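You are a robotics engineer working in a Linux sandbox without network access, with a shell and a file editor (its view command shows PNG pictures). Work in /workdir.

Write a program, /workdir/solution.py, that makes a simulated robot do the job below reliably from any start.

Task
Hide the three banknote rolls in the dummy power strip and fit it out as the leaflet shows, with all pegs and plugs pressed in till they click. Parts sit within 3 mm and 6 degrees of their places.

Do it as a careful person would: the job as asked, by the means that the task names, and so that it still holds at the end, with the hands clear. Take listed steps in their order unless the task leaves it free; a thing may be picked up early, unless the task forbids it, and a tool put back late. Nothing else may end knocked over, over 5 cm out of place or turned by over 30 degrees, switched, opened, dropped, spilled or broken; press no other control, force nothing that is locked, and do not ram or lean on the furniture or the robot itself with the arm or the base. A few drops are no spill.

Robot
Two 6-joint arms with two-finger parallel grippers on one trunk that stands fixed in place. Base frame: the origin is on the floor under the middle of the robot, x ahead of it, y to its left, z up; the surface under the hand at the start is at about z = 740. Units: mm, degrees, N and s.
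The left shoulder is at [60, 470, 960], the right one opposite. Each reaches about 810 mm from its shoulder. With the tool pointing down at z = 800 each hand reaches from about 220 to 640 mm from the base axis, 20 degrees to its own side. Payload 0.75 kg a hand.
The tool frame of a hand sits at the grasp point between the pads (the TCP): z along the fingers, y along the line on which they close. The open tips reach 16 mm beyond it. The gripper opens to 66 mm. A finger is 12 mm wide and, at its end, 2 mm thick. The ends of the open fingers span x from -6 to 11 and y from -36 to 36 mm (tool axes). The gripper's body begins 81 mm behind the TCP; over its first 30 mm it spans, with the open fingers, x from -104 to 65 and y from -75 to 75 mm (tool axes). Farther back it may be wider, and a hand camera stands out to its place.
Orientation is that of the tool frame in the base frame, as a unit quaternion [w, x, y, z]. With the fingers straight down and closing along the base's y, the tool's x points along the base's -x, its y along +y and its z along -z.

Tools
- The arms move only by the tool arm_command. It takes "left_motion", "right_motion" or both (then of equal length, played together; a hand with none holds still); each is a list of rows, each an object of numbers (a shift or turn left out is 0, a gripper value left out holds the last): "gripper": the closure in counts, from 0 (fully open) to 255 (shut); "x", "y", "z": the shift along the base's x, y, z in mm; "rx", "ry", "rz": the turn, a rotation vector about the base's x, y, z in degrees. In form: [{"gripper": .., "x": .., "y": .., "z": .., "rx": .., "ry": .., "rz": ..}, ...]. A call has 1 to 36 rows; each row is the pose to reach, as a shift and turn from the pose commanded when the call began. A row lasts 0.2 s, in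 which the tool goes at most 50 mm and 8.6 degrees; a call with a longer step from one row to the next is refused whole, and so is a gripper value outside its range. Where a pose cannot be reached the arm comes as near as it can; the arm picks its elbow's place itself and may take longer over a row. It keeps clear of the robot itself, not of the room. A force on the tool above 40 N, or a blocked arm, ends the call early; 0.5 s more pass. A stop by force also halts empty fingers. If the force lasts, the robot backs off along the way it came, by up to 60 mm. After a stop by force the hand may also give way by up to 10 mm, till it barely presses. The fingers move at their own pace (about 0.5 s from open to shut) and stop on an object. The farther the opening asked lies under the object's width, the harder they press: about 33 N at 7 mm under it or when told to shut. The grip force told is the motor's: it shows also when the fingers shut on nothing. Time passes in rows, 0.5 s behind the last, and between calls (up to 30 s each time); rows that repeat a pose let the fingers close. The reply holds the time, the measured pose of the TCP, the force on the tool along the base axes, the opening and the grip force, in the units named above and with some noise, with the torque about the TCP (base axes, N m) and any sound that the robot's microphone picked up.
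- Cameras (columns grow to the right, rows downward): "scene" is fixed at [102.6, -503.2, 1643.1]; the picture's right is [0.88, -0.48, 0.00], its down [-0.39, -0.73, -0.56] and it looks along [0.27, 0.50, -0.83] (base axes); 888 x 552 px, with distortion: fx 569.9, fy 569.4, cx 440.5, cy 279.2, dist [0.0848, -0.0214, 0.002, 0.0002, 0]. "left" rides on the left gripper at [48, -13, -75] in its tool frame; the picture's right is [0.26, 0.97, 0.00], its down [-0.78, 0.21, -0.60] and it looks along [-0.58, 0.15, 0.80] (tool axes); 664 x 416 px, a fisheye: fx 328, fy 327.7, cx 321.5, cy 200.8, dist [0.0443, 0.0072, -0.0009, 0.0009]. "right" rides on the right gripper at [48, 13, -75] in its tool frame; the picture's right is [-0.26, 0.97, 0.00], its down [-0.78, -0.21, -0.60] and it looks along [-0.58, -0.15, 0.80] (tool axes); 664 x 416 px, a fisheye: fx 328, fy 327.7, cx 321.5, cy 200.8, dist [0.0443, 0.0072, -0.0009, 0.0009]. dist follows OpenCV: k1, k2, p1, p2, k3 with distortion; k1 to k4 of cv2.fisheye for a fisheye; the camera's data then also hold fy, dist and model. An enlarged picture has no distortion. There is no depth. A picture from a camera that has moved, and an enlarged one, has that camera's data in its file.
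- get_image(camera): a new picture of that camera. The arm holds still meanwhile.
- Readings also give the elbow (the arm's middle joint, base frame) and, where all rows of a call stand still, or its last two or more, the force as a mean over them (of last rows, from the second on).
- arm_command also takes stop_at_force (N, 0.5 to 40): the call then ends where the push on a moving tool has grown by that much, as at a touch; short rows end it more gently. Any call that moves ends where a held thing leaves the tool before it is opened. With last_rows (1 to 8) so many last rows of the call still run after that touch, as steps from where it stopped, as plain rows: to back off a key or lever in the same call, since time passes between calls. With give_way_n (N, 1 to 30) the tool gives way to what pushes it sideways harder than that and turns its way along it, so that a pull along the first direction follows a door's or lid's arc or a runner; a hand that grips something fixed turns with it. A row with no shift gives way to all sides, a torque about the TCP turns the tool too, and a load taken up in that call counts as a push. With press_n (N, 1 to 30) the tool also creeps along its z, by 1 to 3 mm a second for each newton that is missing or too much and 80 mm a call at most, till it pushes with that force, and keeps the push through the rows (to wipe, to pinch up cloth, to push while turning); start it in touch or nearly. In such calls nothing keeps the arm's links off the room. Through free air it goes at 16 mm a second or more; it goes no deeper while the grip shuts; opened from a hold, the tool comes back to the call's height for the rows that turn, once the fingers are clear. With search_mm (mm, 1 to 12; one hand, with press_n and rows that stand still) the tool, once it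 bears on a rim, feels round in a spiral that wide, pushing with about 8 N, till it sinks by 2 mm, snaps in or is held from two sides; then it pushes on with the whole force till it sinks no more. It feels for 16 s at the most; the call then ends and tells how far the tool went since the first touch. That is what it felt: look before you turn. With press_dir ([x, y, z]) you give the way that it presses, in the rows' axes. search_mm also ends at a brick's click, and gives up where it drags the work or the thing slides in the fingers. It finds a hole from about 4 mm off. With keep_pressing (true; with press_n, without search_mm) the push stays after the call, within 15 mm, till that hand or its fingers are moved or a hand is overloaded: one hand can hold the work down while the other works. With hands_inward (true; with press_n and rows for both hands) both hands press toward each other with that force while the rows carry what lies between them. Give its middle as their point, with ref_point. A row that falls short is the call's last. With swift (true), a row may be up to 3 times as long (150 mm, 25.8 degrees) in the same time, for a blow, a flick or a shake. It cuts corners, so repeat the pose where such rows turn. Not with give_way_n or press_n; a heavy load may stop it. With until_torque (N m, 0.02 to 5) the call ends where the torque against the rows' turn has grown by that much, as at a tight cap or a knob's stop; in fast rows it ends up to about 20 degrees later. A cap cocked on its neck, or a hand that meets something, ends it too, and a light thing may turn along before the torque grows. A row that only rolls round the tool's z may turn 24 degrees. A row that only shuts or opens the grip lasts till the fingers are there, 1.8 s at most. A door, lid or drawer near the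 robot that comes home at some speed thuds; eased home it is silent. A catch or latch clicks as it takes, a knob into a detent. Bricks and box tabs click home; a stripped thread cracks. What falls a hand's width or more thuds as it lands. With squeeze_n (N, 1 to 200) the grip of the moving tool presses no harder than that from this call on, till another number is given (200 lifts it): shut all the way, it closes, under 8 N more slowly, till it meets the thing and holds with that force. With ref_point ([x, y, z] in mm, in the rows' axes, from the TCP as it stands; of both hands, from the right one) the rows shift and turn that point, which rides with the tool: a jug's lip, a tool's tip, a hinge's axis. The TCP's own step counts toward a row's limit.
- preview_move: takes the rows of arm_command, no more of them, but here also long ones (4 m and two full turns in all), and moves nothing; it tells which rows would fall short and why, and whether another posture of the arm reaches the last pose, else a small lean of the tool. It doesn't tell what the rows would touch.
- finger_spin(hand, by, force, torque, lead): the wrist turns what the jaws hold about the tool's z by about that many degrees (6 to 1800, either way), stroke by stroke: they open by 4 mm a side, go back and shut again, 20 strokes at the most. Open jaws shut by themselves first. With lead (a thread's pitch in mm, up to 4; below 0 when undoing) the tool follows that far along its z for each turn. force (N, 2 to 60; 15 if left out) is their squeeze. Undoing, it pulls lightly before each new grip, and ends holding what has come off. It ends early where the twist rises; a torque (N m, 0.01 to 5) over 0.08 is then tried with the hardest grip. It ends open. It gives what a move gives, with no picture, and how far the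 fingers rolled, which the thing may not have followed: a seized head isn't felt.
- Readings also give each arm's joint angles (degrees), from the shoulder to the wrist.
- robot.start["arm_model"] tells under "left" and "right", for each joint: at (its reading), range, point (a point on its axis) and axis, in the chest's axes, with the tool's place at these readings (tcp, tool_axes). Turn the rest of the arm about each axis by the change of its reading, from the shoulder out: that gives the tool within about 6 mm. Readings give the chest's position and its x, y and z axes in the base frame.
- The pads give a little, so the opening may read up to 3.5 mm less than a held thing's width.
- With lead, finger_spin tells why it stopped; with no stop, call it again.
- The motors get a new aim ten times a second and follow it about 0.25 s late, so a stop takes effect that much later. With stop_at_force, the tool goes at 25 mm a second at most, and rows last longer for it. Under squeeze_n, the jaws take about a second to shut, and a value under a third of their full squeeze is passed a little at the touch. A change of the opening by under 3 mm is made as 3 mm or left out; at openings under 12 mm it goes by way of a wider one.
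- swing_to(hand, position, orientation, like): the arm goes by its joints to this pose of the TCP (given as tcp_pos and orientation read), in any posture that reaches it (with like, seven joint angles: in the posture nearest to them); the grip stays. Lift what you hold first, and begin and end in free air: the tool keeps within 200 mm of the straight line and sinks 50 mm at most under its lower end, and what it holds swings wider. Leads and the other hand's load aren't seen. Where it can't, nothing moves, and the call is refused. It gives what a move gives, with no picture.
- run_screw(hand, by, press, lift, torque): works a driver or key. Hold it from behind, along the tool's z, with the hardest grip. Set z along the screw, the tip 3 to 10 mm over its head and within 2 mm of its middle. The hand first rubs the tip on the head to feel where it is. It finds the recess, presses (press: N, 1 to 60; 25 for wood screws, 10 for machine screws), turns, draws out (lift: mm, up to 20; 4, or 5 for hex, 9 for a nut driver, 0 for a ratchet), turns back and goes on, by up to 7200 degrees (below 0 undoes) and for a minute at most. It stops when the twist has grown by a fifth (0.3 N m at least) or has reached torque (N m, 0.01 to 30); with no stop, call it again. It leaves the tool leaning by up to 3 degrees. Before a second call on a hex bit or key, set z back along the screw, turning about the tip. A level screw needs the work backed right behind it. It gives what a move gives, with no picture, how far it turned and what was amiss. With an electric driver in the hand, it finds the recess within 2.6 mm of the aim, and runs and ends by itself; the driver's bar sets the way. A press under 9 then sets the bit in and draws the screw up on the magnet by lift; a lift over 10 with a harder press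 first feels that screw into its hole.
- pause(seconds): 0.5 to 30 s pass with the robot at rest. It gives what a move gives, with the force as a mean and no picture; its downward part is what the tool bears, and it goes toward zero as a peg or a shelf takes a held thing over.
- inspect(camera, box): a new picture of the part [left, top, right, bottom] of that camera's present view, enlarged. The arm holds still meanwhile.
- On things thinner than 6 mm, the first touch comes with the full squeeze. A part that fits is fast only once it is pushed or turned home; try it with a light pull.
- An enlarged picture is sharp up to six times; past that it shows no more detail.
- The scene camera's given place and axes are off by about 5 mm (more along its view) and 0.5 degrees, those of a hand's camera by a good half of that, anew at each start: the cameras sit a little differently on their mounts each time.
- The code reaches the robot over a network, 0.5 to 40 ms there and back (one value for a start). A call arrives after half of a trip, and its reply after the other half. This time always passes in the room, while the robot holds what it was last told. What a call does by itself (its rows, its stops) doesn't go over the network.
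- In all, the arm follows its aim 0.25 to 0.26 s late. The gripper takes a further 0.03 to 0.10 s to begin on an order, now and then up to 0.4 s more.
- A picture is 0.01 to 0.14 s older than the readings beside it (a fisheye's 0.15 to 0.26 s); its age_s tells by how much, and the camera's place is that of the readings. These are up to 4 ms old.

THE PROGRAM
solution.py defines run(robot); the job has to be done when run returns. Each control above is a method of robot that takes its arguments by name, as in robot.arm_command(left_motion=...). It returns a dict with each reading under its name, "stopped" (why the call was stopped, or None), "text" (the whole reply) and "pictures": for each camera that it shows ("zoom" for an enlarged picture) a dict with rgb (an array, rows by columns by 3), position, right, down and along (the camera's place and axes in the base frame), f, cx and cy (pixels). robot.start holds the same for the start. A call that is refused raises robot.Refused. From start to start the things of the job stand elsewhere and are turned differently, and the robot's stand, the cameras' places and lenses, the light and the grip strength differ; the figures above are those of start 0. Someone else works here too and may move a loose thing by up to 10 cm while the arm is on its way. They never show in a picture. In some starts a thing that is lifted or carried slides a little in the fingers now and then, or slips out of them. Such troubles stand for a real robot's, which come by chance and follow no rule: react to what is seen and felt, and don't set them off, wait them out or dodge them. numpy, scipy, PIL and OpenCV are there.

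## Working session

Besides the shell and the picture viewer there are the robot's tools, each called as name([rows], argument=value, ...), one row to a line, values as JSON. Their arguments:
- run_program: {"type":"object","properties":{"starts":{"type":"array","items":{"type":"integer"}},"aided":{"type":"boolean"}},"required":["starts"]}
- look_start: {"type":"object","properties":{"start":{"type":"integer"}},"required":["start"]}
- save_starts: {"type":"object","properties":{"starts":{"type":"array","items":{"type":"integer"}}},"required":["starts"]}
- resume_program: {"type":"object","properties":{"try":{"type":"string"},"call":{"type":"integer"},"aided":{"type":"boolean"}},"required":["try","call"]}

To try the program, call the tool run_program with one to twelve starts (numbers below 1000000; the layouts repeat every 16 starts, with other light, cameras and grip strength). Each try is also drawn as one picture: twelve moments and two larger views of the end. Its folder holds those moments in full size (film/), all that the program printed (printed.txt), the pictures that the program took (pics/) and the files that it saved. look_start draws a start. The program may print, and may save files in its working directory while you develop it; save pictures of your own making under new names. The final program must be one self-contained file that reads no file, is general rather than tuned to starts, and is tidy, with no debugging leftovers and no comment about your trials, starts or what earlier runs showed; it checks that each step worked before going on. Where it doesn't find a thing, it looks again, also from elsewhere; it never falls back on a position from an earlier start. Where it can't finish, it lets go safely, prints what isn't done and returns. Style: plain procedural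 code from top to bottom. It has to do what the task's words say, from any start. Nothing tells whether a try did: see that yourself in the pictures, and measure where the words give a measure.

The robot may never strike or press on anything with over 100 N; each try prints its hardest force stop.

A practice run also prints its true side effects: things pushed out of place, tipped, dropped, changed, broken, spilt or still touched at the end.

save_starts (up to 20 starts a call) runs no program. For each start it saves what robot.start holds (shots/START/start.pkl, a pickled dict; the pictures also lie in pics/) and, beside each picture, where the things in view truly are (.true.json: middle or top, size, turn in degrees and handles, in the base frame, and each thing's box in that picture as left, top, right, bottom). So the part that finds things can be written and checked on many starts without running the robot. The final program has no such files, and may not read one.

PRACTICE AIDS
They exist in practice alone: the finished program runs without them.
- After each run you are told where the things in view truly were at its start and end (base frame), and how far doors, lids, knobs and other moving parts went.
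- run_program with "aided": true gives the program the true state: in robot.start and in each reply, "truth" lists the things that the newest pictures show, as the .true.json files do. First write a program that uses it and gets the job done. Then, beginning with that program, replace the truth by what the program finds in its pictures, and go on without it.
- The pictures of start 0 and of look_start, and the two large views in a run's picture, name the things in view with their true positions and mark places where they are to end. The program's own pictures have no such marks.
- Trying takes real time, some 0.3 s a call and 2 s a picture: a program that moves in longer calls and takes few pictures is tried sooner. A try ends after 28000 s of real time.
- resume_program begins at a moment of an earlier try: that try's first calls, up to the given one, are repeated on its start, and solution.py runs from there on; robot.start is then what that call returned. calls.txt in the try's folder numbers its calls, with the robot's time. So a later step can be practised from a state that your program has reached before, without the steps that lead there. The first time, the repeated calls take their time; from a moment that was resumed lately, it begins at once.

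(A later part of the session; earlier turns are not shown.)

```bash
cd /workdir; cat src/i_plan.py src/k_job.py
```

```text
# ---------------------------------------------------------------- choosing grasps
# A grasp is the tool's pose in the part's frame. Where no one grasp serves both to take a part and to seat it,
# the part is put down on the way, turned or within the other hand's reach, and taken anew.

ROOMS = (0, 2, 4, 8)
ROOM_COSTS = np.array([1.6, 0.7, 0.25, 0, np.inf])
RELAY_COST = 1.5


def grasps_of(part, skews=((0, 0),)):
    """The grasps (by kind and by the part's look-alike turns), their widths and their costs.

    A skew turns the jaws off the faces, about the tool's x and z.
    """
    if skews not in part:
        found = []
        for (height, line, width, bite), angle in itertools.product(part['sites'], range(0, 360, 5 if len(skews) == 1 else 10)):
            sideways = unit(np.cross(line, EX if line[2] else EZ))
            grasp = frame(np.c_[sideways, line, np.cross(sideways, line)], height * EZ) @ turn(EY, angle) @ shift(0, 0, bite)
            points = apply(grasp @ shift(-PINCH), gripper_points(width + 3))
            points = points[length(points - part['middle']) < part['radius']]
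            if not np.any(np.all(part['shape']['planes'] @ np.c_[points, np.ones(len(points))].T < 0, 1)):
                for about_x, about_z in skews:
                    skew = np.radians(np.hypot(about_x, about_z))
                    found.append((part['twins'] @ grasp @ turn(EX, about_x) @ turn(EZ, about_z) @ shift(-PINCH),
                                  round(width + (width * 0.4 + 6) * skew),
                                  abs(height - part['middle'][2]) / 60 + abs(line[2]) + 6 * skew - bite / 10))
        part[skews] = [np.array(column) for column in zip(*found)]
    return part[skews]


def room_maps(*but):
    heights = height_map(*but)
    return [widened(heights, room) for room in ROOMS]


def tool_costs(hand, tools, widths, maps, rough=False, drop=0.0, slack=0):
    """For tool poses and the widths held: their costs, the room round the fingers and the height needed above them.

    With a drop, the tool may stay that much higher.
    """
    costs, grades, lifts = np.full(tools.shape[:-2], np.inf), np.full(tools.shape[:-2], -1), np.zeros(tools.shape[:-2])
    upright = (tools[..., 2, 2] < -0.35) & (np.abs(tools[..., 2, 1]) < 0.6 + slack / 60)
    costs[upright] = strain(hand, tools[upright], slack) + 1.2 * (1 + tools[upright][:, 2, 2]) + 3 * tools[upright][:, 2, 1] ** 2
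    for width in np.unique(widths):
        points, chosen = gripper_points(width + 4, rough), np.isfinite(costs) & (widths == width)
        for grade, heights in enumerate(maps):
            lift = np.zeros(costs.shape)
            lift[chosen] = np.maximum(0, 1.2 - slack / 4 - headroom(heights, tools[chosen], points))
            chosen &= lift <= drop
            better = chosen & (ROOM_COSTS[grade] + 0.2 * lift < ROOM_COSTS[grades] + 0.2 * lifts)
            grades[better], lifts[better] = grade, lift[better]
    return costs + ROOM_COSTS[grades] + 0.2 * lifts, np.take(ROOMS, grades), lifts


def seat_pose(part):
    """Where the part belongs, going by the true pose of the part under it once that is seated."""
    under = PARTS.get(part['under'])
    return part['seat'] if under is None else (under['pose'] if under['seated'] else seat_pose(under)) @ part['seat']


def seat_costs(part, hand, grasps, widths, maps, slack=0):
    tools = seat_pose(part) @ grasps
    costs, rooms, lifts = tool_costs(hand, tools, widths, maps, drop=part['drop'], slack=slack)
    sight = unit(tools[..., :3, :3] @ (ARM[hand]['camera'][:3, 3] - PINCH))
    tip_hidden = np.maximum(0, sight[..., 2] - 0.9) * part['name'].endswith('peg')
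    return costs + 0.8 * (1 - sight[..., 2]) + 15 * tip_hidden, rooms, lifts


def free_spots(part, heights):
    """A few places on the board where there is room for the part."""
    points = grid(np.arange(-200, 60, 10), np.arange(-380, 381, 10), [0])
    free = cv2.distanceTransform((heights == 0).astype(np.uint8), cv2.DIST_L2, 5)[map_cells(points)] * CELL
    costs = length(points[:, :2] - ROBOT['stand'][:2, 3] - (380, 0)) - 3 * np.minimum(free, 55)
    costs[free < min(part['radius'] + 4, free.max())] = np.inf
    spots = []
    while len(spots) < 6 and np.isfinite(costs.min()):
        spots.append(points[np.argmin(costs)])
        costs[length(points - spots[-1]) < 75] = np.inf
    return spots


def relay_poses(part, heights):
    """Poses in which the part can be put down on the way; a roll is laid in a pocket of the deck."""
    if part['name'].startswith('roll') and PARTS['deck']['pose'] is not None:
        return np.array([PARTS['deck']['pose'] @ shift(0, y, 16) @ turn(EZ, yaw) @ part['rests'][0]
                         for y in range(-135, 136, 54) for yaw in range(0, 360, 180)])
    rests = [rest for rest in part['rests'] if min(abs(rest[2, 2]), 1 - abs(rest[2, 2])) < 0.15]
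    return np.array([shift(spot) @ turn(EZ, yaw) @ rest for spot in free_spots(part, heights) for rest in rests for yaw in range(0, 360, 30)])


def relay_plan(part, maps):
    """The relay poses, the cost of going on from each, and each hand's cost of going on with each kind of grasp."""
    grasps, widths, own = grasps_of(part)
    to_seat = {hand: np.min([seat_costs(part, hand, grasps, widths[:, None], maps, slack)[0] + 2 * slack for slack in (0, 2)], (0, 2))
               for hand in HANDS}
    relays = relay_poses(part, maps[0]).astype(np.float32)
    there = {hand: np.concatenate([tool_costs(hand, some[:, None, None] @ grasps.astype(np.float32), widths[:, None], maps[2:3], True)[0].min(-1)
                                   for some in np.array_split(relays, 6)]) - ROOM_COSTS[0] for hand in HANDS}
    holding = to_seat
    for _ in range(3):
        onward = RELAY_COST + np.min([there[hand] + own + holding[hand] for hand in HANDS], (0, 2))
        holding = {hand: np.minimum(to_seat[hand], np.min(there[hand] + onward[:, None], 0, initial=np.inf)) for hand in HANDS}
    return relays, onward, holding


def choose_grasp(part, due=True):
    """The grasp (by hand), the width and the finger room with which to take the part; None if there is no way."""
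    maps = room_maps(part)
    holding = relay_plan(part, maps)[2]
    if due and np.isinf(list(holding.values())).all():
        return None
    skews = tuple((x, z) for x in (0, 14, -14) for z in (0, 13, -13, 25, -25) if abs(x) + abs(z) < 30)
    for (grasps, widths, own), slack in ((grasps_of(part), 0), (grasps_of(part), 4), (grasps_of(part, skews), 4)):
        to_take = [tool_costs(hand, part['pose'] @ grasps, widths[:, None], maps, slack=slack) for hand in HANDS]
        totals = np.array([costs + (own + (np.minimum(holding[hand], 50) if len(own) == len(holding[hand]) else 0))[:, None]
                           for hand, (costs, _, _) in zip(HANDS, to_take)])
        totals += part['setbacks'] * RANDOM.uniform(0, 0.4, totals.shape)
        k, kind, twin = np.unravel_index(np.argmin(totals), totals.shape)
        if totals.min() < 50:
            return {'grasps': {HANDS[k]: grasps[kind, twin]}, 'width': widths[kind], 'room': to_take[k][1][kind, twin],
                    'skew': len(own) != len(holding['left']), 'cost': totals.min()}
    return None


def choose_ends(part):
    """The grasps with which both hands carry a long part near its ends, to its seat or via a better place; None if there is no way."""
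    maps, width, height = room_maps(part), np.array(58.0), part['points'][:, 2].max() - 3.5
    relays = [shift(spot) for spot in grid(range(-185, -79, 35), range(-80, 81, 40), [0])
              if headroom(maps[3], shift(spot), grid(range(-30, 31, 6), range(-162, 163, 6), [1])) > 0]
    choices = grid((108, 135, 153), range(0, -56, -5), (90, -90))
    grasps, costs = {}, {}
    for hand, side in SIDE.items():
        grasps[hand] = np.array([shift(0, side * y, height) @ turn(EX, side * lean) @ turn(EZ, yaw) @ DOWNWARD @ shift(-PINCH)
                                 for y, lean, yaw in choices])
        own = 0.02 * np.maximum(0, 190 - side * (grasps[hand] @ (0, 0, -120, 1))[:, 1]) + 0.4 * (choices[:, 0] > 140)
        to_seat = np.min([seat_costs(part, hand, grasps[hand], width, maps, slack)[0] + 2 * slack for slack in (0, 2)], 0)
        there = [tool_costs(hand, relay @ grasps[hand], width, maps)[0] for relay in relays]
        onward = [to_seat] + [some + np.min(own + some + to_seat) for some in there]
        costs[hand] = own + tool_costs(hand, part['pose'] @ grasps[hand], width, maps, slack=4)[0] + np.array(onward)
    totals = sum(costs[hand].min(1) for hand in HANDS)
    k = np.argmin(totals)
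    if totals[k] == np.inf:
        return None
    part['via'] = ([None] + relays)[k]
    return {'grasps': {hand: grasps[hand][np.argmin(costs[hand][k])] for hand in HANDS}, 'width': 58, 'room': 8, 'skew': False, 'cost': totals[k]}


def any_place(part, hand, heights):
    """A free place to which the held part can be lowered, however it sits in the fingers."""
    tools = np.array([shift(spot) @ turn(EZ, yaw) @ turn(EY, tilt) @ DOWNWARD
                      for spot in free_spots(part, heights) for yaw in range(0, 360, 30) for tilt in range(-45, 46, 15)])
    tools[:, 2, 3] += 1.5 - headroom(heights, tools, hand_points(hand))
    poses = tools @ ARM[hand]['grip']
    pose = poses[np.argmin(strain(hand, tools) + (poses @ np.r_[part['middle'], 1])[:, 2] / 5)]
    return {'pose': pose, 'seat': False, 'twin': frame(), 'room': 8, 'lift': 0, 'cost': 100}


def choose_place(part, due):
    """Where to put the held part: its pose, whether that is its seat, the finger room and the height to let go from."""
    if not part['sites']:
        direct = part['via'] is None
        return {'pose': part['last'] if direct else part['via'], 'seat': due and direct, 'twin': frame(), 'room': 8, 'lift': 0, 'cost': 0}
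    hand, maps = holders(part)[0], room_maps()
    grasps, width = part['twins'] @ inverse(ARM[hand]['grip']), np.array(ARM[hand]['width'] + 1)
    relays, onward, _ = relay_plan(part, maps)
    seat = seat_costs(part, hand, grasps, width, maps, 4)
    relay = tool_costs(hand, relays[:, None] @ grasps, width, maps, drop=6, slack=4)
    costs, rooms, lifts = (np.vstack([a, b]) for a, b in zip(seat, relay))
    costs[0] += 0 if due else np.inf
    costs[1:] += np.minimum(onward, 50)[:, None] + 0.5 * relay[2]
    k, twin = np.unravel_index(np.argmin(costs), costs.shape)
    if costs.min() == np.inf:
        return any_place(part, hand, maps[2])
    return {'pose': relays[k - 1], 'seat': k == 0, 'twin': part['twins'][twin], 'room': rooms[k, twin], 'lift': lifts[k, twin], 'cost': costs.min()}


def cost_after(part, earlier):
    """The cost of taking and seating the part once the earlier parts are in their seats."""
    if part['pose'] is None or part['seated']:
        return 0
    poses = [other['pose'] for other in earlier]
    for other in earlier:
        other['pose'] = other['pose'] if other['seated'] else seat_pose(other)
    plan = choose_grasp(part)
    for other, pose in zip(earlier, poses):
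        other['pose'] = pose
    return 100 if plan is None else plan['cost']


def best_order(row):
    """The order in which the parts of a row of seats are least in each other's way."""
    if len(row) < 4:
        return row
    costs, totals = {}, {}
    for order in itertools.permutations(range(len(row))):
        keys = [(k, tuple(j for j in (k - 1, k + 1) if j in order[:n])) for n, k in enumerate(order)]
        for k, beside in set(keys) - set(costs):
            costs[k, beside] = cost_after(row[k], [row[j] for j in beside])
        totals[order] = sum(costs[key] for key in keys)
    return [row[k] for k in min(totals, key=totals.get)]


# ---------------------------------------------------------------- the job

STEPS = (('roll 1', 'roll 2', 'roll 3'), ('deck',), ('switch', 'red socket', 'yellow socket', 'green socket', 'blue socket'),
         ('frame',), ('left peg', 'right peg'), ('charger', 'adaptor', 'night light', 'repeller'), ('stick',))
PATIENCE = 4200


def off_seat(part, pose):
    """The step from the part's seat to the pose."""
    return step_between(seat_pose(part), nearest_twin(part, pose, seat_pose(part)))


def in_mouth(part, pose):
    """Whether the part stands in its seat at this pose, if not yet all the way down."""
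    off = off_seat(part, pose)
    return length(off[:2]) < 6 and off[2] < part['depth'] - 2 and length(off[3:]) < 25


def judge_seat(part):
    """Mark the part as seated if it is seen down in its seat and has been pressed home where it needs that."""
    off = off_seat(part, part['pose'])
    say('   off seat', off, part['pressed'])
    if part['clicks']:
        home = in_mouth(part, part['pose']) and (part['clicked'] and off[2] < 4 or part['pressed'] >= 3 and off[2] < 1.5)
    else:
        home = length(off[:2]) < 3.5 and off[2] < 2.2 and length(off[3:5]) < 4 and abs(off[5]) < 12
    if home:
        part['pose'] = part['last'] = nudged(seat_pose(part), np.clip(off, -0.6, 0.6) * (1, 1, 0, 0, 0, 1) * bool(part['sites']))
        part.update(seated=True, doubt=spread(0.5, 0.5, 0.2, 0.2, 0.2, 0.8 if part['sites'] else 0.15))


def give_up_hold(part):
    """Lower the hands that still grip the part as far as there is room, and open them."""
    hands, heights = holders(part), height_map()
    goals = {hand: shift(0, 0, 2 - max(2, headroom(heights, tool_pose(hand), hand_points(hand)))) @ tool_pose(hand)
             for hand in hands if ARM[hand]['width'] > 2.5}
    try:
        if goals:
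            straight(goals, pace=0.4)
    except Setback as setback:
        print('lowering %s: %s' % (part['name'], setback))
    part['pose'] = tool_pose(hands[0]) @ ARM[hands[0]]['grip']
    for hand in hands:
        ARM[hand]['load'] = None
    set_width(hands, 66)
    lose(part)


def back_off():
    """After a setback, take stock of what the hands hold and lift them clear."""
    call('arm_command', **{hand + '_motion': [{}] * 4 for hand in HANDS})
    for hand in HANDS:
        if ARM[hand]['load'] is not None and ARM[hand]['width'] < 2.5:
            give_up_hold(ARM[hand]['load'])
    low = [hand for hand in HANDS if tool_pose(hand)[2, 3] < 150]
    if low:
        straight({hand: drawn_back(tool_pose(hand), 30) for hand in low}, pace=0.5)


def attempt(label, action, *arguments):
    """Carry out the action; after a setback, report it and back off. Returns the action's result, or None."""
    try:
        return action(*arguments)
    except Setback as setback:
        say('   SETBACK', setback)
        print('%s: %s' % (label, setback))
        ROBOT['setbacks'] += 1
    for _ in range(3):
        try:
            return back_off()
        except Setback as setback:
            say('   SETBACK in back off', setback)
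            print('backing off: %s' % setback)
    return None


def make_room(part):
    """Move away a loose part that keeps the hands from this one or from its seat, if there is such a part."""
    choose = choose_grasp if part['sites'] else choose_ends

    def gap(other):
        return min(distance(other['pose'], pose)[0] for pose in (part['pose'], seat_pose(part)))

    near = [other for other in placed_parts(part) if other['sites'] and not other['seated'] and gap(other) < 135 + part['radius']]
    for other in sorted(near, key=gap):
        pose, other['pose'] = other['pose'], None
        helps = choose(part) is not None
        other['pose'] = pose
        if helps and choose_grasp(other, False) is not None:
            work_on(other, False)
            return


def advance(part, due):
    """One round of work on the part: find it, then take it and put it down or press it home. Returns whether that is all."""
    if not holders(part):
        if not locate(part):
            raise Setback('it is not to be seen')
        if due:
            judge_seat(part)
        if part['seated']:
            return True
        if part['clicks'] and due and in_mouth(part, part['pose']):
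            watch(part, [press_home(part)])
            judge_seat(part)
            return part['seated']
        plan = choose_grasp(part, due) if part['sites'] else choose_ends(part)
        if plan is None:
            if due:
                make_room(part)
            raise Setback('there is no way to take it')
        say('   plan', plan['cost'], plan['room'], plan['width'], [(h, (part['pose'] @ g)[:3, 2]) for h, g in plan['grasps'].items()], part['pose'][:3, 3])
        take(part, plan)
    hands = holders(part)
    if put(part, due):
        watch(part, hands)
        judge_seat(part)
    return part['seated'] or not due


def set_down(part):
    """Empty the hands that hold the part."""
    for action, arguments in [(put, (part, False))] * 3 + [(give_up_hold, (part,))]:
        if holders(part):
            attempt(part['name'], action, *arguments)


def work_on(part, due=True):
    """Bring the part to its seat, or only to a better place if it is not due yet. The hands end empty."""
    checkpoint(part['name'])
    for k in range(9):
        say(part['name'], k, ROBOT['clock'])
        setbacks = ROBOT['setbacks']
        if ROBOT['clock'] > PATIENCE or attempt(part['name'], advance, part, due):
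            break
        part['setbacks'] += ROBOT['setbacks'] > setbacks
        if k % 3 == 2:
            set_down(part)
            if part['pose'] is None:
                break
    set_down(part)


def clear_the_way():
    """Move the pegs and plugs that would be out of the hands' reach once the strip is built up."""
    built = [PARTS[name] for step in STEPS[1:5] for name in step]
    for part in (PARTS[name] for step in STEPS[4:6] for name in step):
        if cost_after(part, [other for other in built if other is not part]) >= 100 > cost_after(part, []):
            work_on(part, False)


def inspect_step(parts):
    """Look along the strip once more, and unmark the parts that are not in their seats any longer."""
    views = [look_from(*viewpoint(hand, np.array([0, SIDE[hand] * 70, 50.0]), 150)[1:]) for hand in HANDS]
    for part in (part for part in parts if part['seated']):
        _, seen, quality = rating(part, part['pose'], views, screens_for(part))
        say('   check', part['name'], seen, quality)
        if quality < (0.4 if part['clicked'] else 0.6) and seen > 0.15:
            part.update(seated=False, doubt=LEANING)


def build():
    """Take the leaflet's steps in their order. A step that has not worked is taken up again after a new survey."""
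    failures, steps = 0, [[PARTS[name] for name in step] for step in STEPS]
    attempt('survey', survey)
    while failures < 7 and ROBOT['clock'] < PATIENCE and not all(part['seated'] for part in PARTS.values()):
        k, parts = next((k, parts) for k, parts in enumerate(steps) if not all(part['seated'] for part in parts))
        if STEPS[k] == ('deck',):
            clear_the_way()
        for part in best_order(parts):
            if not part['seated']:
                work_on(part)
        left_open = not parts[0]['sites'] and not parts[0]['seated']
        attempt('check', inspect_step, steps[k - 1] if left_open else parts)
        if not all(part['seated'] for part in parts):
            failures += 1
            attempt('survey', survey)


def begin(robot):
    """Learn the arms and their cameras, and find the board. Returns whether it is found."""
    ROBOT.update(api=robot, clicks=0, setbacks=0)
    PARTS.update(new_parts())
    learn_arms(robot.start)
    find_board(robot.start['pictures']['scene'])
    for hand in HANDS:
        calibrate_camera(hand, robot.start['pictures'][hand])
    if not any(find_board(call('get_image', camera='scene')['pictures']['scene']) for _ in range(3)):
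        return False
    for hand in HANDS:
        look_from(*viewpoint(hand, np.array([-30, SIDE[hand] * 110, 15.0]), 150)[1:])
    return True


def run(robot):
    if attempt('start', begin, robot):
        build()
    else:
        print('The power strip was not found.')
    for hand in HANDS:
        attempt('parking', park, hand)
    undone = [name for name, part in PARTS.items() if not part['seated']]
    print('Not done: %s.' % ', '.join(undone) if undone else 'The rolls are hidden and the power strip is fitted out.')
```

```bash
cd /workdir; cat src/j_handle.py; cat dev/tap.py dev/e9.py; cat dev/lib.py
```

```text
# ---------------------------------------------------------------- taking a part
# Long parts are carried by both hands. Each hand keeps its own estimate (grip) of the part's pose in it.

STEADY = spread(0.1, 0.05, 0.1, 0.1, 0.2, 0.1)
SLID = spread(2.5, 0.5, 2.5, 2, 7, 2)
SIGHT_LINE = block_shape(((-4.2, -4.2, 0), (4.2, 4.2, 80)))


def drawn_back(tool, gap):
    """The tool's pose lifted by the gap, square to the line on which the fingers close."""
    return shift(gap * unit(EZ - tool[2, 1] * tool[:3, 1])) @ tool


def opening_for(width, room):
    return np.clip(width + max(4, room + 2), 13, 66)


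def approach(goals, width=None):
    """Take the hands to their goals through free air."""
    if len(goals) == 1:
        clear_for(*next(iter(goals.items())))
    follow({hand: route(hand, goal) for hand, goal in goals.items()}, width)


def watch(part, hands):
    """Sharpen the pose of a lying part with each hand's camera, and make sure that it still lies there that way."""
    for hand in hands:
        view, screens = look(hand, part), screens_for(part)
        observe(part, view)
        _, seen, quality = rating(part, part['pose'], [view], screens)
        say('   there', part['name'], seen, quality)
        if seen > 0.25 and quality < 0.55 and part['sites']:
            result = fitted(part, [view], part['pose'], screens, LEANING)
            say('   refit', result['quality'], step_between(part['pose'], result['pose']))
            if result['quality'] > max(0.65, quality + 0.2):
                part['pose'], part['doubt'], quality = result['pose'], result['doubt'], result['quality']
                observe(part, view)
        snapshot('watch', view, hand=hand, name=part['name'])
        if seen > 0.25 and quality < 0.4:
            lose(part)
            raise Setback('it is not where it was')
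        crosswise = part['pose'] @ turn(EZ, 90)
        if part['square'] and rating(part, crosswise, [view], screens)[0] > rating(part, part['pose'], [view], screens)[0] + 100:
            part['pose'] = part['last'] = crosswise
            raise Setback('it lies crosswise')


def take(part, plan):
    """Go down round the part, shut the fingers on it and lift it."""
    grasps, opening = plan['grasps'], opening_for(plan['width'], plan['room'])
    spots = dict.fromkeys(grasps, PINCH)
    clear = 9 + apply(part['pose'], part['points'])[:, 2].max() - min(apply(part['pose'] @ grasp, PINCH)[2] for grasp in grasps.values())

    def goals(gap):
        return {hand: drawn_back(part['pose'] @ grasp, gap) for hand, grasp in grasps.items()}

    approach(goals(clear + 25), opening)
    watch(part, grasps)
    straight(goals(clear))
    settle(goals(clear), spots, 0.8, 3)
    watch(part, grasps)
    settle(goals(clear), spots, 0.6, 3)
    straight(goals(3), pace=0.4)
    miss = settle(goals(0), spots, 0.6)
    say('   miss', miss, [step_between(tool_pose(h), g) for h, g in goals(0).items()])
    if miss > 2:
        raise Setback('the fingers did not get round it')
    grips = {hand: inverse(tool_pose(hand)) @ part['pose'] for hand in grasps}
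    set_width(grasps, 0, squeeze_n=12 if part['name'].startswith('roll') else 200)
    say('   widths', [ARM[hand]['width'] for hand in grasps], plan['width'])
    if any(abs(ARM[hand]['width'] + 1 - plan['width']) > 3 + 0.08 * plan['width'] for hand in grasps):
        set_width(grasps, opening)
        raise Setback('the fingers did not shut on it as planned')
    for hand, grasp in grasps.items():
        error = step_between(frame(), shift(-PINCH) @ grips[hand] @ grasp @ shift(PINCH))
        ARM[hand].update({'load': part, 'grip': motion(PINCH, error * (1, 0, 1, 0.5, 1, 0.3)) @ inverse(grasp),
                          'grip doubt': spread(0.8, 0.4, 0.8, 2, 2.5, 2) * (1 + 10 * plan['skew']) + roll_doubt(part, grips[hand]) / 2})
    part.update(seated=False, pressed=0, clicked=False)
    straight({hand: shift(0, 0, max(25, part['depth'] + 10)) @ tool_pose(hand) for hand in grasps}, pace=0.5)
    look_at_load(part)


def load_screens(view):
    """What hides the held part, and the line of sight to a peg's hole, which looks like the peg's tip."""
    part = ARM[view['camera']]['load']
    hole = seat_pose(part)[:3, 3]
    sight = unit(view['pose'][:3, 3] - hole)
    across = unit(np.cross(sight, EX))
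    return screens_for(part) + [(SIGHT_LINE, frame(np.c_[across, np.cross(sight, across), sight], hole))] * part['name'].endswith('peg')


def fit_grip(view, grip, doubt):
    """Fit the held part, from this grip and doubt (in tool axes). Returns its merit, quality, grip and doubt."""
    part, tool = ARM[view['camera']]['load'], tool_pose(view['camera'])
    axes, pivot, screens = np.kron(np.eye(2), tool[:3, :3]), apply(tool, PINCH), load_screens(view)
    covariance = axes @ doubt @ axes.T
    step, information, _, _ = fit([view], [(part['shape'], tool @ grip)], screens, pivot, covariance)
    pose = motion(pivot, step) @ tool @ grip
    worth, _, quality = rating(part, pose, [view], screens)
    return worth, quality, inverse(tool) @ pose, axes.T @ narrowed(covariance, tempered(information, 0.2, 0.3)) @ axes


def slid_grips(view):
    """The grips to which the held part has most likely slid between the pads."""
    arm, tool = ARM[view['camera']], tool_pose(view['camera'])
    part, pinch = arm['load'], apply(tool, PINCH)
    screens, view = screens_before(view, pinch, part['radius'] + 30, load_screens(view))
    grips = [motion(PINCH, np.r_[x, 0, z, 0, angle, 0]) @ arm['grip']
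             for x, z, angle in grid(range(-20, 21, 5), range(-5, 21, 5), range(-30, 31, 15) if part['sites'] else [0])]
    merits = [merit(*agreement(view, [(part['shape'], tool @ grip)], screens, 2 * pixels_per_mm(view, pinch)))[0] for grip in grips]
    return [grips[k] for k in np.argsort(merits)[-5:]]


def displacement(part, a, b):
    """By how much the part's points differ between two poses, at the most."""
    return length(apply(a, part['points']) - apply(b, part['points'])).max()


def look_at_load(part, under=None):
    """Look with each hand that holds the part, for its pose in the hand and for the part under its seat.

    Returns how far (mm) its pose in the hands has changed.
    """
    changes = []
    for hand in holders(part):
        arm, before = ARM[hand], tool_pose(hand)
        say('   width', arm['width'])
        if arm['width'] < 2:
            raise Setback('it slipped out of the fingers')
        view = look(hand, under)
        best = steady = fit_grip(view, arm['grip'], arm['grip doubt'] + STEADY)
        if steady[1] < 0.8:
            slid = max((fit_grip(view, grip, SLID) for grip in [arm['grip']] + slid_grips(view)), key=lambda found: found[0])
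            if slid[0] > steady[0] and slid[1] > steady[1] + 0.06 + 0.018 * displacement(part, slid[2], steady[2]):
                best = slid
        changes.append(displacement(part, best[2], arm['grip']))
        say('   grip', hand, steady[1], best[1], step_between(shift(-PINCH) @ arm['grip'], shift(-PINCH) @ best[2]), 'innov', step_between(before, tool_pose(hand)))
        arm['grip'], arm['grip doubt'] = best[2:]
        place_view(hand, view)
        if under is not None:
            observe(under, view)
        snapshot('load', view, hand=hand, name=part['name'])
    return max(changes)


def let_go(part, room):
    """Open the hands that hold the part and draw them back."""
    hands = holders(part)
    part['pose'] = part['last'] = tool_pose(hands[0]) @ ARM[hands[0]]['grip']
    part['doubt'] = spread(1.5, 3)
    relax(hands)
    for hand in hands:
        ARM[hand]['load'] = None
    set_width(hands, opening_for(ARM[hands[0]]['width'] + 1, room))
    straight({hand: drawn_back(tool_pose(hand), 35) for hand in hands}, pace=0.4)


# ---------------------------------------------------------------- putting it in its place
# The hands steer the lowest point of the part, as that is what has to find its way in.

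# How far toward the shoulder and across each try is aimed, and by how much a round plug is twisted for it.
TRIES = ((0.3, 0, 0), (0.7, 0, 0), (0.8, 0.6, 5), (0.8, -0.6, -5), (1.3, 0, 10), (0, 0, -10), (0.8, 1.1, 15), (0.8, -1.1, -15), (-0.5, 0, 0))


def place_goals(part, place, gap, aside=(0, 0)):
    pose = shift(aside, gap) @ (seat_pose(part) if place['seat'] else place['pose']) @ place['twin']
    return {hand: pose @ inverse(ARM[hand]['grip']) for hand in holders(part)}


def lead_spots(part, place):
    """For each hand, the point that it steers, in the tool's frame."""
    spots = {}
    for hand in holders(part):
        grip = ARM[hand]['grip']
        if not part['sites']:
            point = apply(inverse(grip), PINCH) * EY
        elif place['seat'] and part['under']:
            point = part['points'][:, 2].min() * EZ
        else:
            point = part['middle']
        spots[hand] = apply(grip, point)
    return spots


def height_over(part, place):
    say('     over', misses(place_goals(part, place, 0), lead_spots(part, place)))
    return misses(place_goals(part, place, 0), lead_spots(part, place))[:, 2].max()


def check_load(part, place):
    if look_at_load(part, PARTS.get(part['under']) if place['seat'] else None) > 5:
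        raise Setback('it slid in the fingers')


def hover(part, place, depth):
    """Carry the held part to just above its place."""
    goals = place_goals(part, place, depth + 30)
    if len(goals) == 1:
        approach(goals)
    else:
        rise = max(0, 80 - part['pose'][2, 3])
        straight({hand: shift(0, 0, rise) @ tool_pose(hand) for hand in goals}, pace=0.6)
        straight(place_goals(part, place, 80 - (seat_pose(part) if place['seat'] else place['pose'])[2, 3]), pace=0.6)
    check_load(part, place)
    straight(place_goals(part, place, depth + 12), pace=0.5)
    settle(place_goals(part, place, depth + 12), lead_spots(part, place), 0.6, 3)
    check_load(part, place)
    settle(place_goals(part, place, depth + 4), lead_spots(part, place), 0.5, 3)


def touch_down(part, place, aside):
    """Lower the part onto the mouth of its seat and lean on it a little. Returns whether it went in."""
    depth, hand = part['depth'], holders(part)[0]
    for gap in depth - np.array([0.5, 2.5, 4.5, 5.5])[:4 - part['clicks']]:
        nudge(place_goals(part, place, gap, aside), lead_spots(part, place), False)
        if height_over(part, place) < depth - 2.8:
            return True
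    for push in (8, 14) if part['clicks'] else ():
        nudge(place_goals(part, place, depth - push, 0.5 * aside - (push - 1.5) * skid(hand)), lead_spots(part, place), False)
        if height_over(part, place) < depth - 2.8 - 0.05 * push:
            return True
    return False


def enter(part, place):
    """Feel the part into the mouth of its seat; when it lands on the rim, look again and try a little aside.

    A hand that bears on something skids away from its shoulder, so the tries begin on the near side.
    """
    depth, twin = part['depth'], place['twin']
    outward = unit(sum(skid(hand) for hand in holders(part)))
    for k, (near, across, twist) in enumerate(TRIES):
        if k and part['round']:
            place['twin'] = twin @ turn(EZ, twist)
            straight(place_goals(part, place, depth + 5), pace=0.5)
        elif k:
            nudge(place_goals(part, place, depth + 3), lead_spots(part, place), False)
        if k % 3 < 2:
            check_load(part, place)
        aside = (across * outward[::-1] * (1, -1) - near * outward) * (0.5 if part['round'] else 1)
        settle(place_goals(part, place, depth + 1.2, aside), lead_spots(part, place), 0.25, 6)
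        say('   settle', k, misses(place_goals(part, place, depth + 1.2, aside), lead_spots(part, place)), aside)
        if touch_down(part, place, aside):
            return
    raise Setback('it does not go into its seat')


def sink(part, place):
    """Lower the part until it is down or sticks, or as far as the fingers have room."""
    floor = place['lift']
    for gap in np.r_[np.arange(height_over(part, place) - 5, floor, -5), floor - 1, floor - 1]:
        nudge(place_goals(part, place, gap), lead_spots(part, place), False)
        if height_over(part, place) > gap + 4 and part['clicks'] and gap < part['depth'] - 10:
            break


def drive_home(part, place):
    """Press the held part into its seat, if the fingers have room to follow it. Returns whether it clicked."""
    check_load(part, place)
    hand = holders(part)[0]
    part['pressed'] += 1
    return place['lift'] < 1.5 and bear_down(hand, place_goals(part, place, 0)[hand], lead_spots(part, place)[hand])


def stand_in_seat(part, height):
    """Take the part to stand in its seat at about this height."""
    part['pose'] = part['last'] = shift(0, 0, max(0, height)) @ seat_pose(part)
    if part['clicks']:
        part['doubt'] = spread(0.6, 0.6, 2.5, 1, 1, 1) if part['clicked'] else spread(1.5, 1.5, 3.5, 6, 6, 2)
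    else:
        part['doubt'] = spread(1.5, 3 if part['sites'] else 0.7)


def put(part, due):
    """Put the held part in its seat if it is due and the grip allows that, else down on the way.

    Returns whether it went to its seat.
    """
    place, clicks = choose_place(part, due), ROBOT['clicks']
    say('   place', place['seat'], place['room'], place['lift'], place['cost'])
    hover(part, place, part['depth'] if place['seat'] else 0)
    if place['seat'] and not part['name'].startswith('roll'):
        enter(part, place)
    else:
        check_load(part, place)
        settle(place_goals(part, place, max(place['lift'], part['depth'] * place['seat']) + 1.5), lead_spots(part, place), 0.5, 4)
    sink(part, place)
    if place['seat'] and part['clicks']:
        part['clicked'] = ROBOT['clicks'] > clicks or drive_home(part, place)
    height = height_over(part, place)
    let_go(part, place['room'])
    if place['seat']:
        stand_in_seat(part, height * (part['clicks'] and not part['clicked']))
    return place['seat']


def press_home(part):
    """Press on the part's top with the fingertips. Returns the hand that did it."""
    top, maps = part['points'][:, 2].max() * EZ, room_maps(part)
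    width = 14.0 if part['under'].endswith('socket') else 0.0
    tilts, yaws = grid(range(-55, 56, 5), range(0, 360, 15)).T
    tips = np.c_[PINCH[0] - np.clip(tilts, -5, 5), 0 * tilts, 16 + 0 * tilts]
    tools = np.array([turn(EZ, yaw) @ turn(EY, tilt) @ DOWNWARD @ shift(-tip) for tilt, yaw, tip in zip(tilts, yaws, tips)])
    costs = np.array([tool_costs(hand, shift(apply(seat_pose(part), top)) @ tools, np.array(width), maps)[0] for hand in HANDS])
    k, best = np.unravel_index(np.argmin(costs + np.abs(tilts) / 40), costs.shape)
    if costs[k, best] == np.inf:
        raise Setback('no hand can press on it')
    hand, spots = HANDS[k], {HANDS[k]: tips[best]}
    say('   thumb', hand, tilts[best], yaws[best], costs[k, best])

    def goals(gap):
        return {hand: shift(apply(part['pose'], top) + gap * EZ) @ tools[best]}

    approach(goals(30), 45)
    watch(part, [hand])
    say('   stands', off_seat(part, part['pose']))
    straight(goals(10), width=width, pace=0.5)
    for gap in (5, 2):
        settle(goals(gap), spots, 0.7, 3)
    nudge(goals(-1), spots, False)
    say('   touch', misses(goals(0), spots))
    part['pressed'] += 1
    part['clicked'] |= bear_down(hand, shift(apply(seat_pose(part), top)) @ tools[best], tips[best])
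    stand_in_seat(part, 0 if part['clicked'] else 4)
    straight(goals(35), width=50, pace=0.5)
    return hand


import pickle, copy, glob, os
OUT = open('log.txt', 'w')
CALLS = [0]


class Counted:
    def __init__(self, robot):
        self.robot, self.start, self.Refused = robot, robot.start, robot.Refused

    def __getattr__(self, name):
        def call(**kw):
            CALLS[0] += 1
            reply = getattr(self.robot, name)(**kw)
            if name != 'get_image':
                extra = [l for l in reply['text'].split('\n') if any(w in l.lower() for w in ('sound', 'click', 'thud', 'short', 'heard', 'press', 'search', 'gave', 'sank'))]
                if extra or reply['stopped']: say('      #%d' % CALLS[0], name, reply['stopped'], extra)
            elif 'truth' in reply:
                TRUTH[:] = [reply['truth']]
            return reply
        return call


TRUTH = []


def say(*a):
    with np.printoptions(suppress=True, precision=2, linewidth=250):
        print(*[str(round(float(x), 2) if isinstance(x, (float, np.floating)) else x).replace('array', '').replace('\n', '') for x in a], file=OUT, flush=True)


def packed(view):
    d = {k: v for k, v in view.items() if k not in ('rgb', 'distances', 'screens', 'gains', 'shown')}
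    d['png'] = cv2.imencode('.png', view['rgb'].astype(np.uint8))[1]
    return d


def state():
    arms = {h: {k: (v['name'] if k == 'load' and v is not None else copy.deepcopy(v)) for k, v in ARM[h].items()} for h in HANDS}
    parts = {n: {k: copy.deepcopy(p.get(k)) for k in ('pose', 'doubt', 'seated', 'last', 'setbacks', 'pressed', 'clicked')} for n, p in PARTS.items()}
    return dict(arms=arms, parts=parts, robot={k: copy.deepcopy(ROBOT[k]) for k in ROBOT if k not in ('api', 'heights')}, call=CALLS[0])


def snapshot(tag, view=None, **more):
    with open('trace.pkl', 'ab') as f:
        pickle.dump(dict(state(), tag=tag, view=None if view is None else packed(view), truth=TRUTH[0] if TRUTH else None, **more), f)


def checkpoint(tag):
    reply = ROBOT['api'].pause(seconds=0.5); take_readings(reply)
    say('=== #%d' % CALLS[0], tag, 'clock', ROBOT['clock'], 'cpu', time.process_time())
    key = '_'.join('%d' % round(x / 2) for h in HANDS for x in reply[h + '_tcp_pos'])
    os.makedirs('states', exist_ok=True)
    pickle.dump(dict(state(), where=np.r_[reply['left_tcp_pos'], reply['right_tcp_pos']]), open('states/%d.pkl' % CALLS[0], 'wb'))


def restore(robot):
    S = robot.start; where = np.r_[S['left_tcp_pos'], S['right_tcp_pos']]
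    k = os.getcwd().split('start')[-1].split('_')[0]
    found = [pickle.load(open(f, 'rb')) for f in glob.glob('/workdir/runs/*_start%s*/states/*.pkl' % k)]
    st = min(found, key=lambda s: length(s['where'] - where) + abs(s['robot']['clock'] - S['clock']))
    say('restored', st['call'], length(st['where'] - where), st['robot']['clock'] - S['clock'])
    PARTS.update(new_parts()); ROBOT.update(dict(clicks=0), **st['robot'], api=robot); CALLS[0] = st['call']
    for n, p in st['parts'].items(): PARTS[n].update({k: v for k, v in p.items() if v is not None or k != 'clicked'})
    for h, a in st['arms'].items(): ARM[h] = dict(a, load=PARTS.get(a['load']))


_look_from = look_from
NOW = ['']


def look_from(hand, pose):
    view = _look_from(hand, pose)
    snapshot('at', view, hand=hand, name='at ' + NOW[0])
    return view


_run = run


def run(robot):
    robot = Counted(robot)
    if LAST == 'resume':
        restore(robot)
        ROBOT.setdefault('setbacks', 0)
        globals()['begin'] = lambda robot: True
        globals()['survey'], keep = (lambda: globals().update(survey=keep)), survey
    _run(robot)
    say('UNDONE', [n for n, p in PARTS.items() if not p['seated']], 'setbacks', ROBOT['setbacks'])
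    checkpoint('end')
import pickle,sys,glob,json,time,os
sys.path.insert(0,'/workdir/dev')
for _f in sorted(glob.glob('/workdir/src/[a-y]_*.py')):
    exec(compile(open(_f).read(),_f,'exec'))
np.set_printoptions(suppress=True,precision=2,linewidth=200)
def load(run):
    return pickle.load(open(f'/workdir/runs/{run}/log.pkl','rb'))
def draw(view,bodies,others=[],scale=1,box=None,gamma=1):
    im=(255*(view['rgb'][...,::-1]/255)**gamma).astype(np.uint8); o=np.zeros(2)
    if box is not None:
        box=[max(0,int(b)) for b in box]; im=im[box[1]:box[3],box[0]:box[2]]; o=np.array(box[:2])
    im=cv2.resize(im,None,fx=scale,fy=scale,interpolation=cv2.INTER_CUBIC)
    if bodies:
      e=visible_edges(view,bodies,others)
      for u,ol in zip((project(view,e[:,:3])-o+.5)*scale-.5,e[:,7]):
        cv2.circle(im,(int(u[0]*16),int(u[1]*16)),14,(255,0,255) if ol else (0,255,255),-1,cv2.LINE_AA,4)
    return im
def crop(view,bodies,point,mm,size=360,others=[],gamma=1):
    u=project(view,np.array(point,float)); r=max(8,int(mm*pixels_per_mm(view,np.array(point,float)))); H,W=view['rgb'].shape[:2]
    u=np.clip(u,0,[W-1,H-1])
    return draw(view,bodies,others,size/(2*r),[u[0]-r,u[1]-r,u[0]+r,u[1]+r],gamma)
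def shot(s):
    S=pickle.load(open(f'/workdir/shots/{s}/start.pkl','rb')); T=json.load(open(glob.glob(f'/workdir/shots/{s}/pics/*scene.true.json')[0]))['things']
    return S,T
from mont import mont
def trace(run):
    out=[]
    with open(glob.glob(f'/workdir/runs/{run}/trace.pkl')[0],'rb') as f:
        while True:
            try: out.append(pickle.load(f))
            except EOFError: return out
def unpack(r):
    for h in HANDS: ARM[h]=dict(r['arms'][h],load=None)
    ROBOT.update(r['robot']); ROBOT.pop('heights',None)
    v=dict(r['view']); v['rgb']=cv2.imdecode(v.pop('png'),1).astype(np.float32); v['screens']=robot_bodies(r.get('hand') or 'scene')
    return v
def full(r):
    """Restore the whole state of a snapshot and return its view."""
    if not PARTS: PARTS.update(new_parts())
    for n,p in r['parts'].items(): PARTS[n].update(p)
    for h in HANDS: ARM[h]=dict(r['arms'][h],load=PARTS.get(r['arms'][h]['load']))
    ROBOT.update(r['robot']); ROBOT.pop('heights',None)
    if r['view'] is None: return None
    v=dict(r['view']); v['rgb']=cv2.imdecode(v.pop('png'),1).astype(np.float32); v['screens']=robot_bodies(v['camera'])
    return v
def overlay(r,scale=1,box=None,gamma=.75):
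    v=full(r); im=draw(v,screens_for(),[],scale,box,gamma)
    cv2.putText(im,'#%d %s %s %s'%(r['call'],r['tag'],r.get('name',''),v['camera']),(4,14),0,.5,(0,255,0),1); return im
def things(r):
    T=r['truth']; return (T['things'] if isinstance(T,dict) else T) or []
def tru(r,*words):
    return [(t['name'].split()[-1],[t[k] for k in t if k not in ('name','box','size','handles')]) for t in things(r) if any(w in t['name'] for w in words)]
```

```bash
cd /workdir/dev; export OMP_NUM_THREADS=1; cat f.sh; grep -n "" ../runs/029_start30/log.txt | sed -n 1,140p | cut -c1-170
```

```text
#!/bin/bash
# f.sh RUN FROMCALL TOCALL : sections whose checkpoint call is in range
awk -v a="$2" -v b="$3" '/^=== /{n=substr($2,2)+0} n>=a&&n<b' /workdir/runs/$1/log.txt | grep -v "  over\|  width \|   found${X:+\\|$X}" | sed 's/innov.*//; s/trim.*//; s/  */ /g' | cut -c1-${W:-150}
1:   camera left 0.98 [-3.26  2.58  4.89 -0.02  0.01  0.06]
2:   camera right 0.99 [ 0.64  3.75 -6.07 -0.   -0.   -0.15]
3:   found deck 0.98 0.94 [-93.2    0.33   0.12]
4:   found frame 0.86 0.85 [-185.43    0.23    0.25]
5:   found charger 0.87 0.96 [  -6.54 -319.11   13.22]
6:   found yellow socket 0.86 1.0 [ 36.06 349.2    0.5 ]
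7:   found roll 3 0.86 0.98 [-80.34 244.7   11.14]
8:   found roll 2 0.85 1.0 [ 39.5  245.26  11.76]
9:   found roll 1 0.87 0.98 [-20.62 245.15  11.59]
10:   found adaptor 0.85 1.0 [  73.48 -397.83   15.99]
11:   found repeller 0.85 1.0 [ -67.59 -377.72   19.77]
12:   found red socket 0.84 1.0 [-99.93 319.12   0.33]
13:   found stick 0.83 0.92 [-169.79 -364.98   13.17]
14:   found right peg 0.82 1.0 [-125.03 -208.58    9.05]
15:   found green socket 0.81 1.0 [-223.54  333.16    0.05]
16:   found blue socket 0.8 1.0 [-36.34 406.14   0.47]
17:   found left peg 0.78 1.0 [-251.44 -123.63    1.78]
18:   found night light 0.7 0.99 [ 115.72 -281.43   13.11]
19:   found switch 0.65 1.0 [-197.46  233.3     1.36]
20:=== #50 roll 1 clock 151.6 cpu 39.11
21:roll 1 0 151.6
22:   close roll 1 0.88 0.99
23:   off seat [-19.82 162.18  -1.65  -3.81  -0.23   0.02] 0
24:   plan 3.64 8 22 [('left', ([ 0.  , -0.24, -0.97]))] [-19.82 244.18  13.35]
25:   there roll 1 1.0 0.86
26:   there roll 1 1.0 0.9
27:   miss 0.28 [([-0.12,  0.26, -0.47, -0.14, -0.47,  0.3 ])]
28:   widths [20.9] 22
29:   width 20.9
30:   grip left 0.93 0.93 [-0.07 -0.32  0.56  0.11 -0.31 -0.23] innov [ 0.03 -0.13 -0.41  0.   -0.02 -0.03]
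31:   place True 4 11.07 3.32
32:   width 20.9
33:   grip left 0.94 0.94 [-0.14  0.07  0.12 -0.04 -0.43 -0.01] innov [ 0.32  1.2  -1.    0.19  0.28 -0.01]
34:   width 20.9
35:   grip left 0.93 0.93 [-0.04 -0.01  0.03  0.03 -0.24  0.02] innov [-0.49  0.25 -0.51  0.   -0.17 -0.  ]
36:   width 20.9
37:   grip left 0.96 0.96 [-0.    0.01  0.03 -0.   -0.15  0.01] innov [-0.06 -0.03 -0.14 -0.02 -0.02  0.02]
38:     over [[ 0.17  0.17 12.71]]
39:     over [[ 0.89 -0.89 12.23]]
40:     over [[-0.52  0.44  8.27]]
41:     over [[-0.52  0.44  8.27]]
42:   there roll 1 0.99 0.85
43:   off seat [-0.34  0.04  0.12 -0.04 -0.   -0.1 ] 0
44:=== #86 roll 2 clock 207.9 cpu 41.45
45:roll 2 0 207.9
46:   close roll 2 0.91 0.99
47:   off seat [ 40.04 244.51  -3.87   0.3    0.04   0.26] 0
48:   plan 6.15 8 22 [('left', ([ 0.16, -0.42, -0.89]))] [ 40.04 244.51  11.13]
49:   there roll 2 0.93 0.7
50:   there roll 2 0.99 0.62
51:   miss 0.37 [([-0.2 ,  0.12, -0.84, -0.01, -0.04,  0.21])]
52:   widths [21.1] 22
53:   width 21.1
54:   grip left 0.68 0.9 [ 1.52  0.34 -0.5  -0.19 -1.43  0.74] innov [ 0.08  0.26 -0.16 -0.02 -0.01  0.09]
55:   place True 4 17.19 6.25
56:   width 21.1
57:   grip left 0.87 0.87 [-0.05 -0.01 -0.15  0.05  0.2  -0.15] innov [-0.2  -0.47  0.24 -0.28  0.17 -0.2 ]
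58:   width 21.1
59:   grip left 0.9 0.9 [ 0.06  0.   -0.02  0.03  0.09 -0.05] innov [-0.26 -0.82 -0.1  -0.08  0.09 -0.03]
60:   width 21.1
61:   grip left 0.89 0.89 [ 0.02 -0.   -0.01  0.    0.04 -0.01] innov [-0.02 -0.3  -0.05 -0.03 -0.01 -0.01]
62:     over [[-0.28  0.17 19.2 ]]
63:     over [[-0.82  1.1  12.49]]
64:     over [[ 1.18 -0.99 19.78]]
65:     over [[ 1.18 -0.99 19.78]]
66:   there roll 2 0.94 0.9
67:   off seat [ 0.67  1.34  0.38  0.88 -0.08  0.27] 0
68:=== #124 roll 3 clock 264.9 cpu 44.22
69:roll 3 0 264.9
70:   close roll 3 0.86 0.99
71:   off seat [-79.85 325.83  -1.06  -3.83  -0.09   0.04] 0
72:   plan 5.77 8 22 [('left', ([ 0.  ,  0.11, -0.99]))] [-79.85 243.83  13.94]
73:   there roll 3 1.0 0.83
74:   there roll 3 0.98 0.91
75:   miss 0.51 [([-0.57,  0.23, -0.63, -0.52, -0.55,  0.01])]
76:   widths [21.1] 22
77:   width 21.1
78:   grip left 0.89 0.89 [-0.43 -0.23  0.59 -0.01 -1.42 -0.44] innov [ 0.22  0.28 -0.41  0.06  0.04  0.02]
79:   place False 8 0.0 5.62
80:   width 21.1
81:   grip left 0.77 0.77 [-0.12 -0.02  0.2   0.05  0.06  0.3 ] innov [ 1.55 -0.45  0.04 -0.07 -0.18 -0.01]
82:   width 21.1
83:   grip left 0.82 0.82 [-0.01  0.03  0.17 -0.04 -0.1   0.04] innov [ 0.04 -0.18 -0.03 -0.02  0.   -0.02]
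84:   width 21.1
85:   grip left 0.85 0.85 [-0.02  0.02  0.1  -0.03 -0.06  0.  ] innov [ 0.26 -0.04 -0.06 -0.05  0.01  0.04]
86:     over [[ 0.41 -0.18  2.35]]
87:     over [[ 1.23 -1.41  1.64]]
88:     over [[ 1.37 -1.38  1.6 ]]
89:     over [[ 1.37 -1.38  1.6 ]]
90:roll 3 1 323.3
91:   close roll 3 0.81 1.0
92:   off seat [-93.47 107.31  13.91   0.91   0.05  89.75] 0
93:   plan 3.86 8 22 [('right', ([ 0.33,  0.17, -0.93]))] [-93.47  25.31  28.91]
94:   there roll 3 0.97 0.81
95:   there roll 3 0.92 0.83
96:   miss 0.31 [([ 0.16,  0.15, -0.47,  0.02, -0.2 ,  0.28])]
97:   widths [21.1] 22
98:   width 21.1
99:   grip right 0.89 0.89 [ 0.87 -0.67  1.16  0.4  -1.02 -0.92] innov [ 0.08 -0.28 -0.35 -0.    0.08  0.06]
100:   place True 2 6.14 2.63
101:      #180 arm_command stopped in row 8 (right hand): the held thing left the tool; the commanded pose is now the measured one []
102:   SETBACK it slipped out of the fingers
103:roll 3 2 362.2
104:   SETBACK it is not to be seen
105:   check roll 1 1.0 0.76
106:   check roll 2 0.74 0.64
107:   found deck 0.99 0.93 [-92.78  -0.45   0.1 ]
108:   found frame 0.86 0.86 [-185.12    0.09    0.23]
109:   found stick 0.89 0.92 [-169.83 -364.95   13.24]
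110:   found charger 0.88 0.97 [  -6.7  -319.26   13.23]
111:   found yellow socket 0.87 1.0 [ 36.08 349.19   0.69]
112:   found adaptor 0.85 1.0 [  73.28 -398.1    16.04]
113:   found red socket 0.83 1.0 [-99.56 319.19   0.88]
114:   found repeller 0.82 1.0 [ -67.72 -377.82   19.76]
115:   found green socket 0.82 1.0 [-223.47  332.77    0.07]
116:   found blue socket 0.8 1.0 [-35.94 406.16   0.52]
117:   found right peg 0.79 1.0 [-251.24 -123.69    1.82]
118:   found left peg 0.79 1.0 [-124.76 -208.86    9.03]
119:   found night light 0.73 0.98 [ 115.45 -281.5    13.2 ]
120:   found switch 0.62 1.0 [-197.33  231.07    0.34]
121:=== #275 roll 3 clock 629.1 cpu 112.07
122:roll 3 0 629.1
123:   found roll 3 0.67 1.0 [-12.95 -10.67  30.45]
124:   close roll 3 0.62 0.99
125:   close roll 3 0.55 0.97
126:   close roll 3 0.72 0.97
127:   off seat [-0.41 84.42  0.28 -1.03 -0.    0.09] 0
128:   SETBACK there is no way to take it
129:roll 3 1 663.7
130:   close roll 3 0.64 0.84
131:   close roll 3 0.78 0.96
132:   off seat [ 0.13 83.38 -0.36 -1.67  0.2  -0.46] 0
133:   SETBACK there is no way to take it
134:roll 3 2 674.2
135:   close roll 3 0.74 0.94
136:   close roll 3 0.72 0.99
137:   off seat [ 0.34 83.43  2.59  4.5   0.94  0.08] 0
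138:   SETBACK there is no way to take it
139:roll 3 3 687.5
140:   close roll 3 0.7 0.99
```

```bash
cd /workdir/dev; cat t2.py; ls -la *.pkl; ls ../runs | tail -30; df -h /workdir | tail -1
```

```text
from lib import *
def say(*a): pass
K=pickle.load(open('closes.pkl','rb')); n=0; D=[]
for run,a,b in K:
    name=b['name']; v=full(a); p=PARTS[name]
    if p['pose'] is None: continue
    res=recognise(p,v); old=b['parts'][name]['pose']; d=distance(nearest_twin(p,res['pose'],old),old); n+=1
    if d[0]>4 or d[1]>10: print(run,a['call'],name,'q %.2f'%res['quality'],d,res['pose'][2,:3],old[2,:3])
    if p['square']:
        v=full(b); scr=screens_for(p)
        if p['pose'] is not None:
            m=[rating(p,p['pose']@turn(EZ,k),[v],scr)[0] for k in (0,90)]; D.append(m[1]-m[0])
            if m[1]-m[0]>30: print('   crosswise',run,b['call'],name,m)
print(n,np.percentile(D,[0,10,50,90,99]))
-rw-r--r-- 1 agent agent      2714 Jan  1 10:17 boards.pkl
-rw-r--r-- 1 agent agent    114072 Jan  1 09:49 camfit_005_start0.pkl
-rw-r--r-- 1 agent agent    114072 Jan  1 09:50 camfit_005_start14.pkl
-rw-r--r-- 1 agent agent    114072 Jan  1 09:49 camfit_005_start9.pkl
-rw-r--r-- 1 agent agent     53358 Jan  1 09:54 camfit_006_start4.pkl
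-rw-r--r-- 1 agent agent       762 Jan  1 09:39 cams.pkl
-rw-r--r-- 1 agent agent 251756070 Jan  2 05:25 closes.pkl
-rw-r--r-- 1 agent agent    647773 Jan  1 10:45 colours.pkl
-rw-r--r-- 1 agent agent      1849 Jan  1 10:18 finger.pkl
-rw-r--r-- 1 agent agent     78606 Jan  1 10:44 labels.pkl
-rw-r--r-- 1 agent agent 196514160 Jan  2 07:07 nl.pkl
027_start0
027_start1
027_start10
027_start2
027_start3
027_start4
027_start5
027_start9
028_start11
028_start12
028_start13
028_start14
028_start15
028_start5
028_start6
028_start7
028_start8
028_start9
029_start16
029_start17
029_start18
029_start19
029_start20
029_start21
029_start22
029_start24
029_start25
029_start26
029_start29
029_start30
/dev/vda        252G   13G   70G  15% /
```

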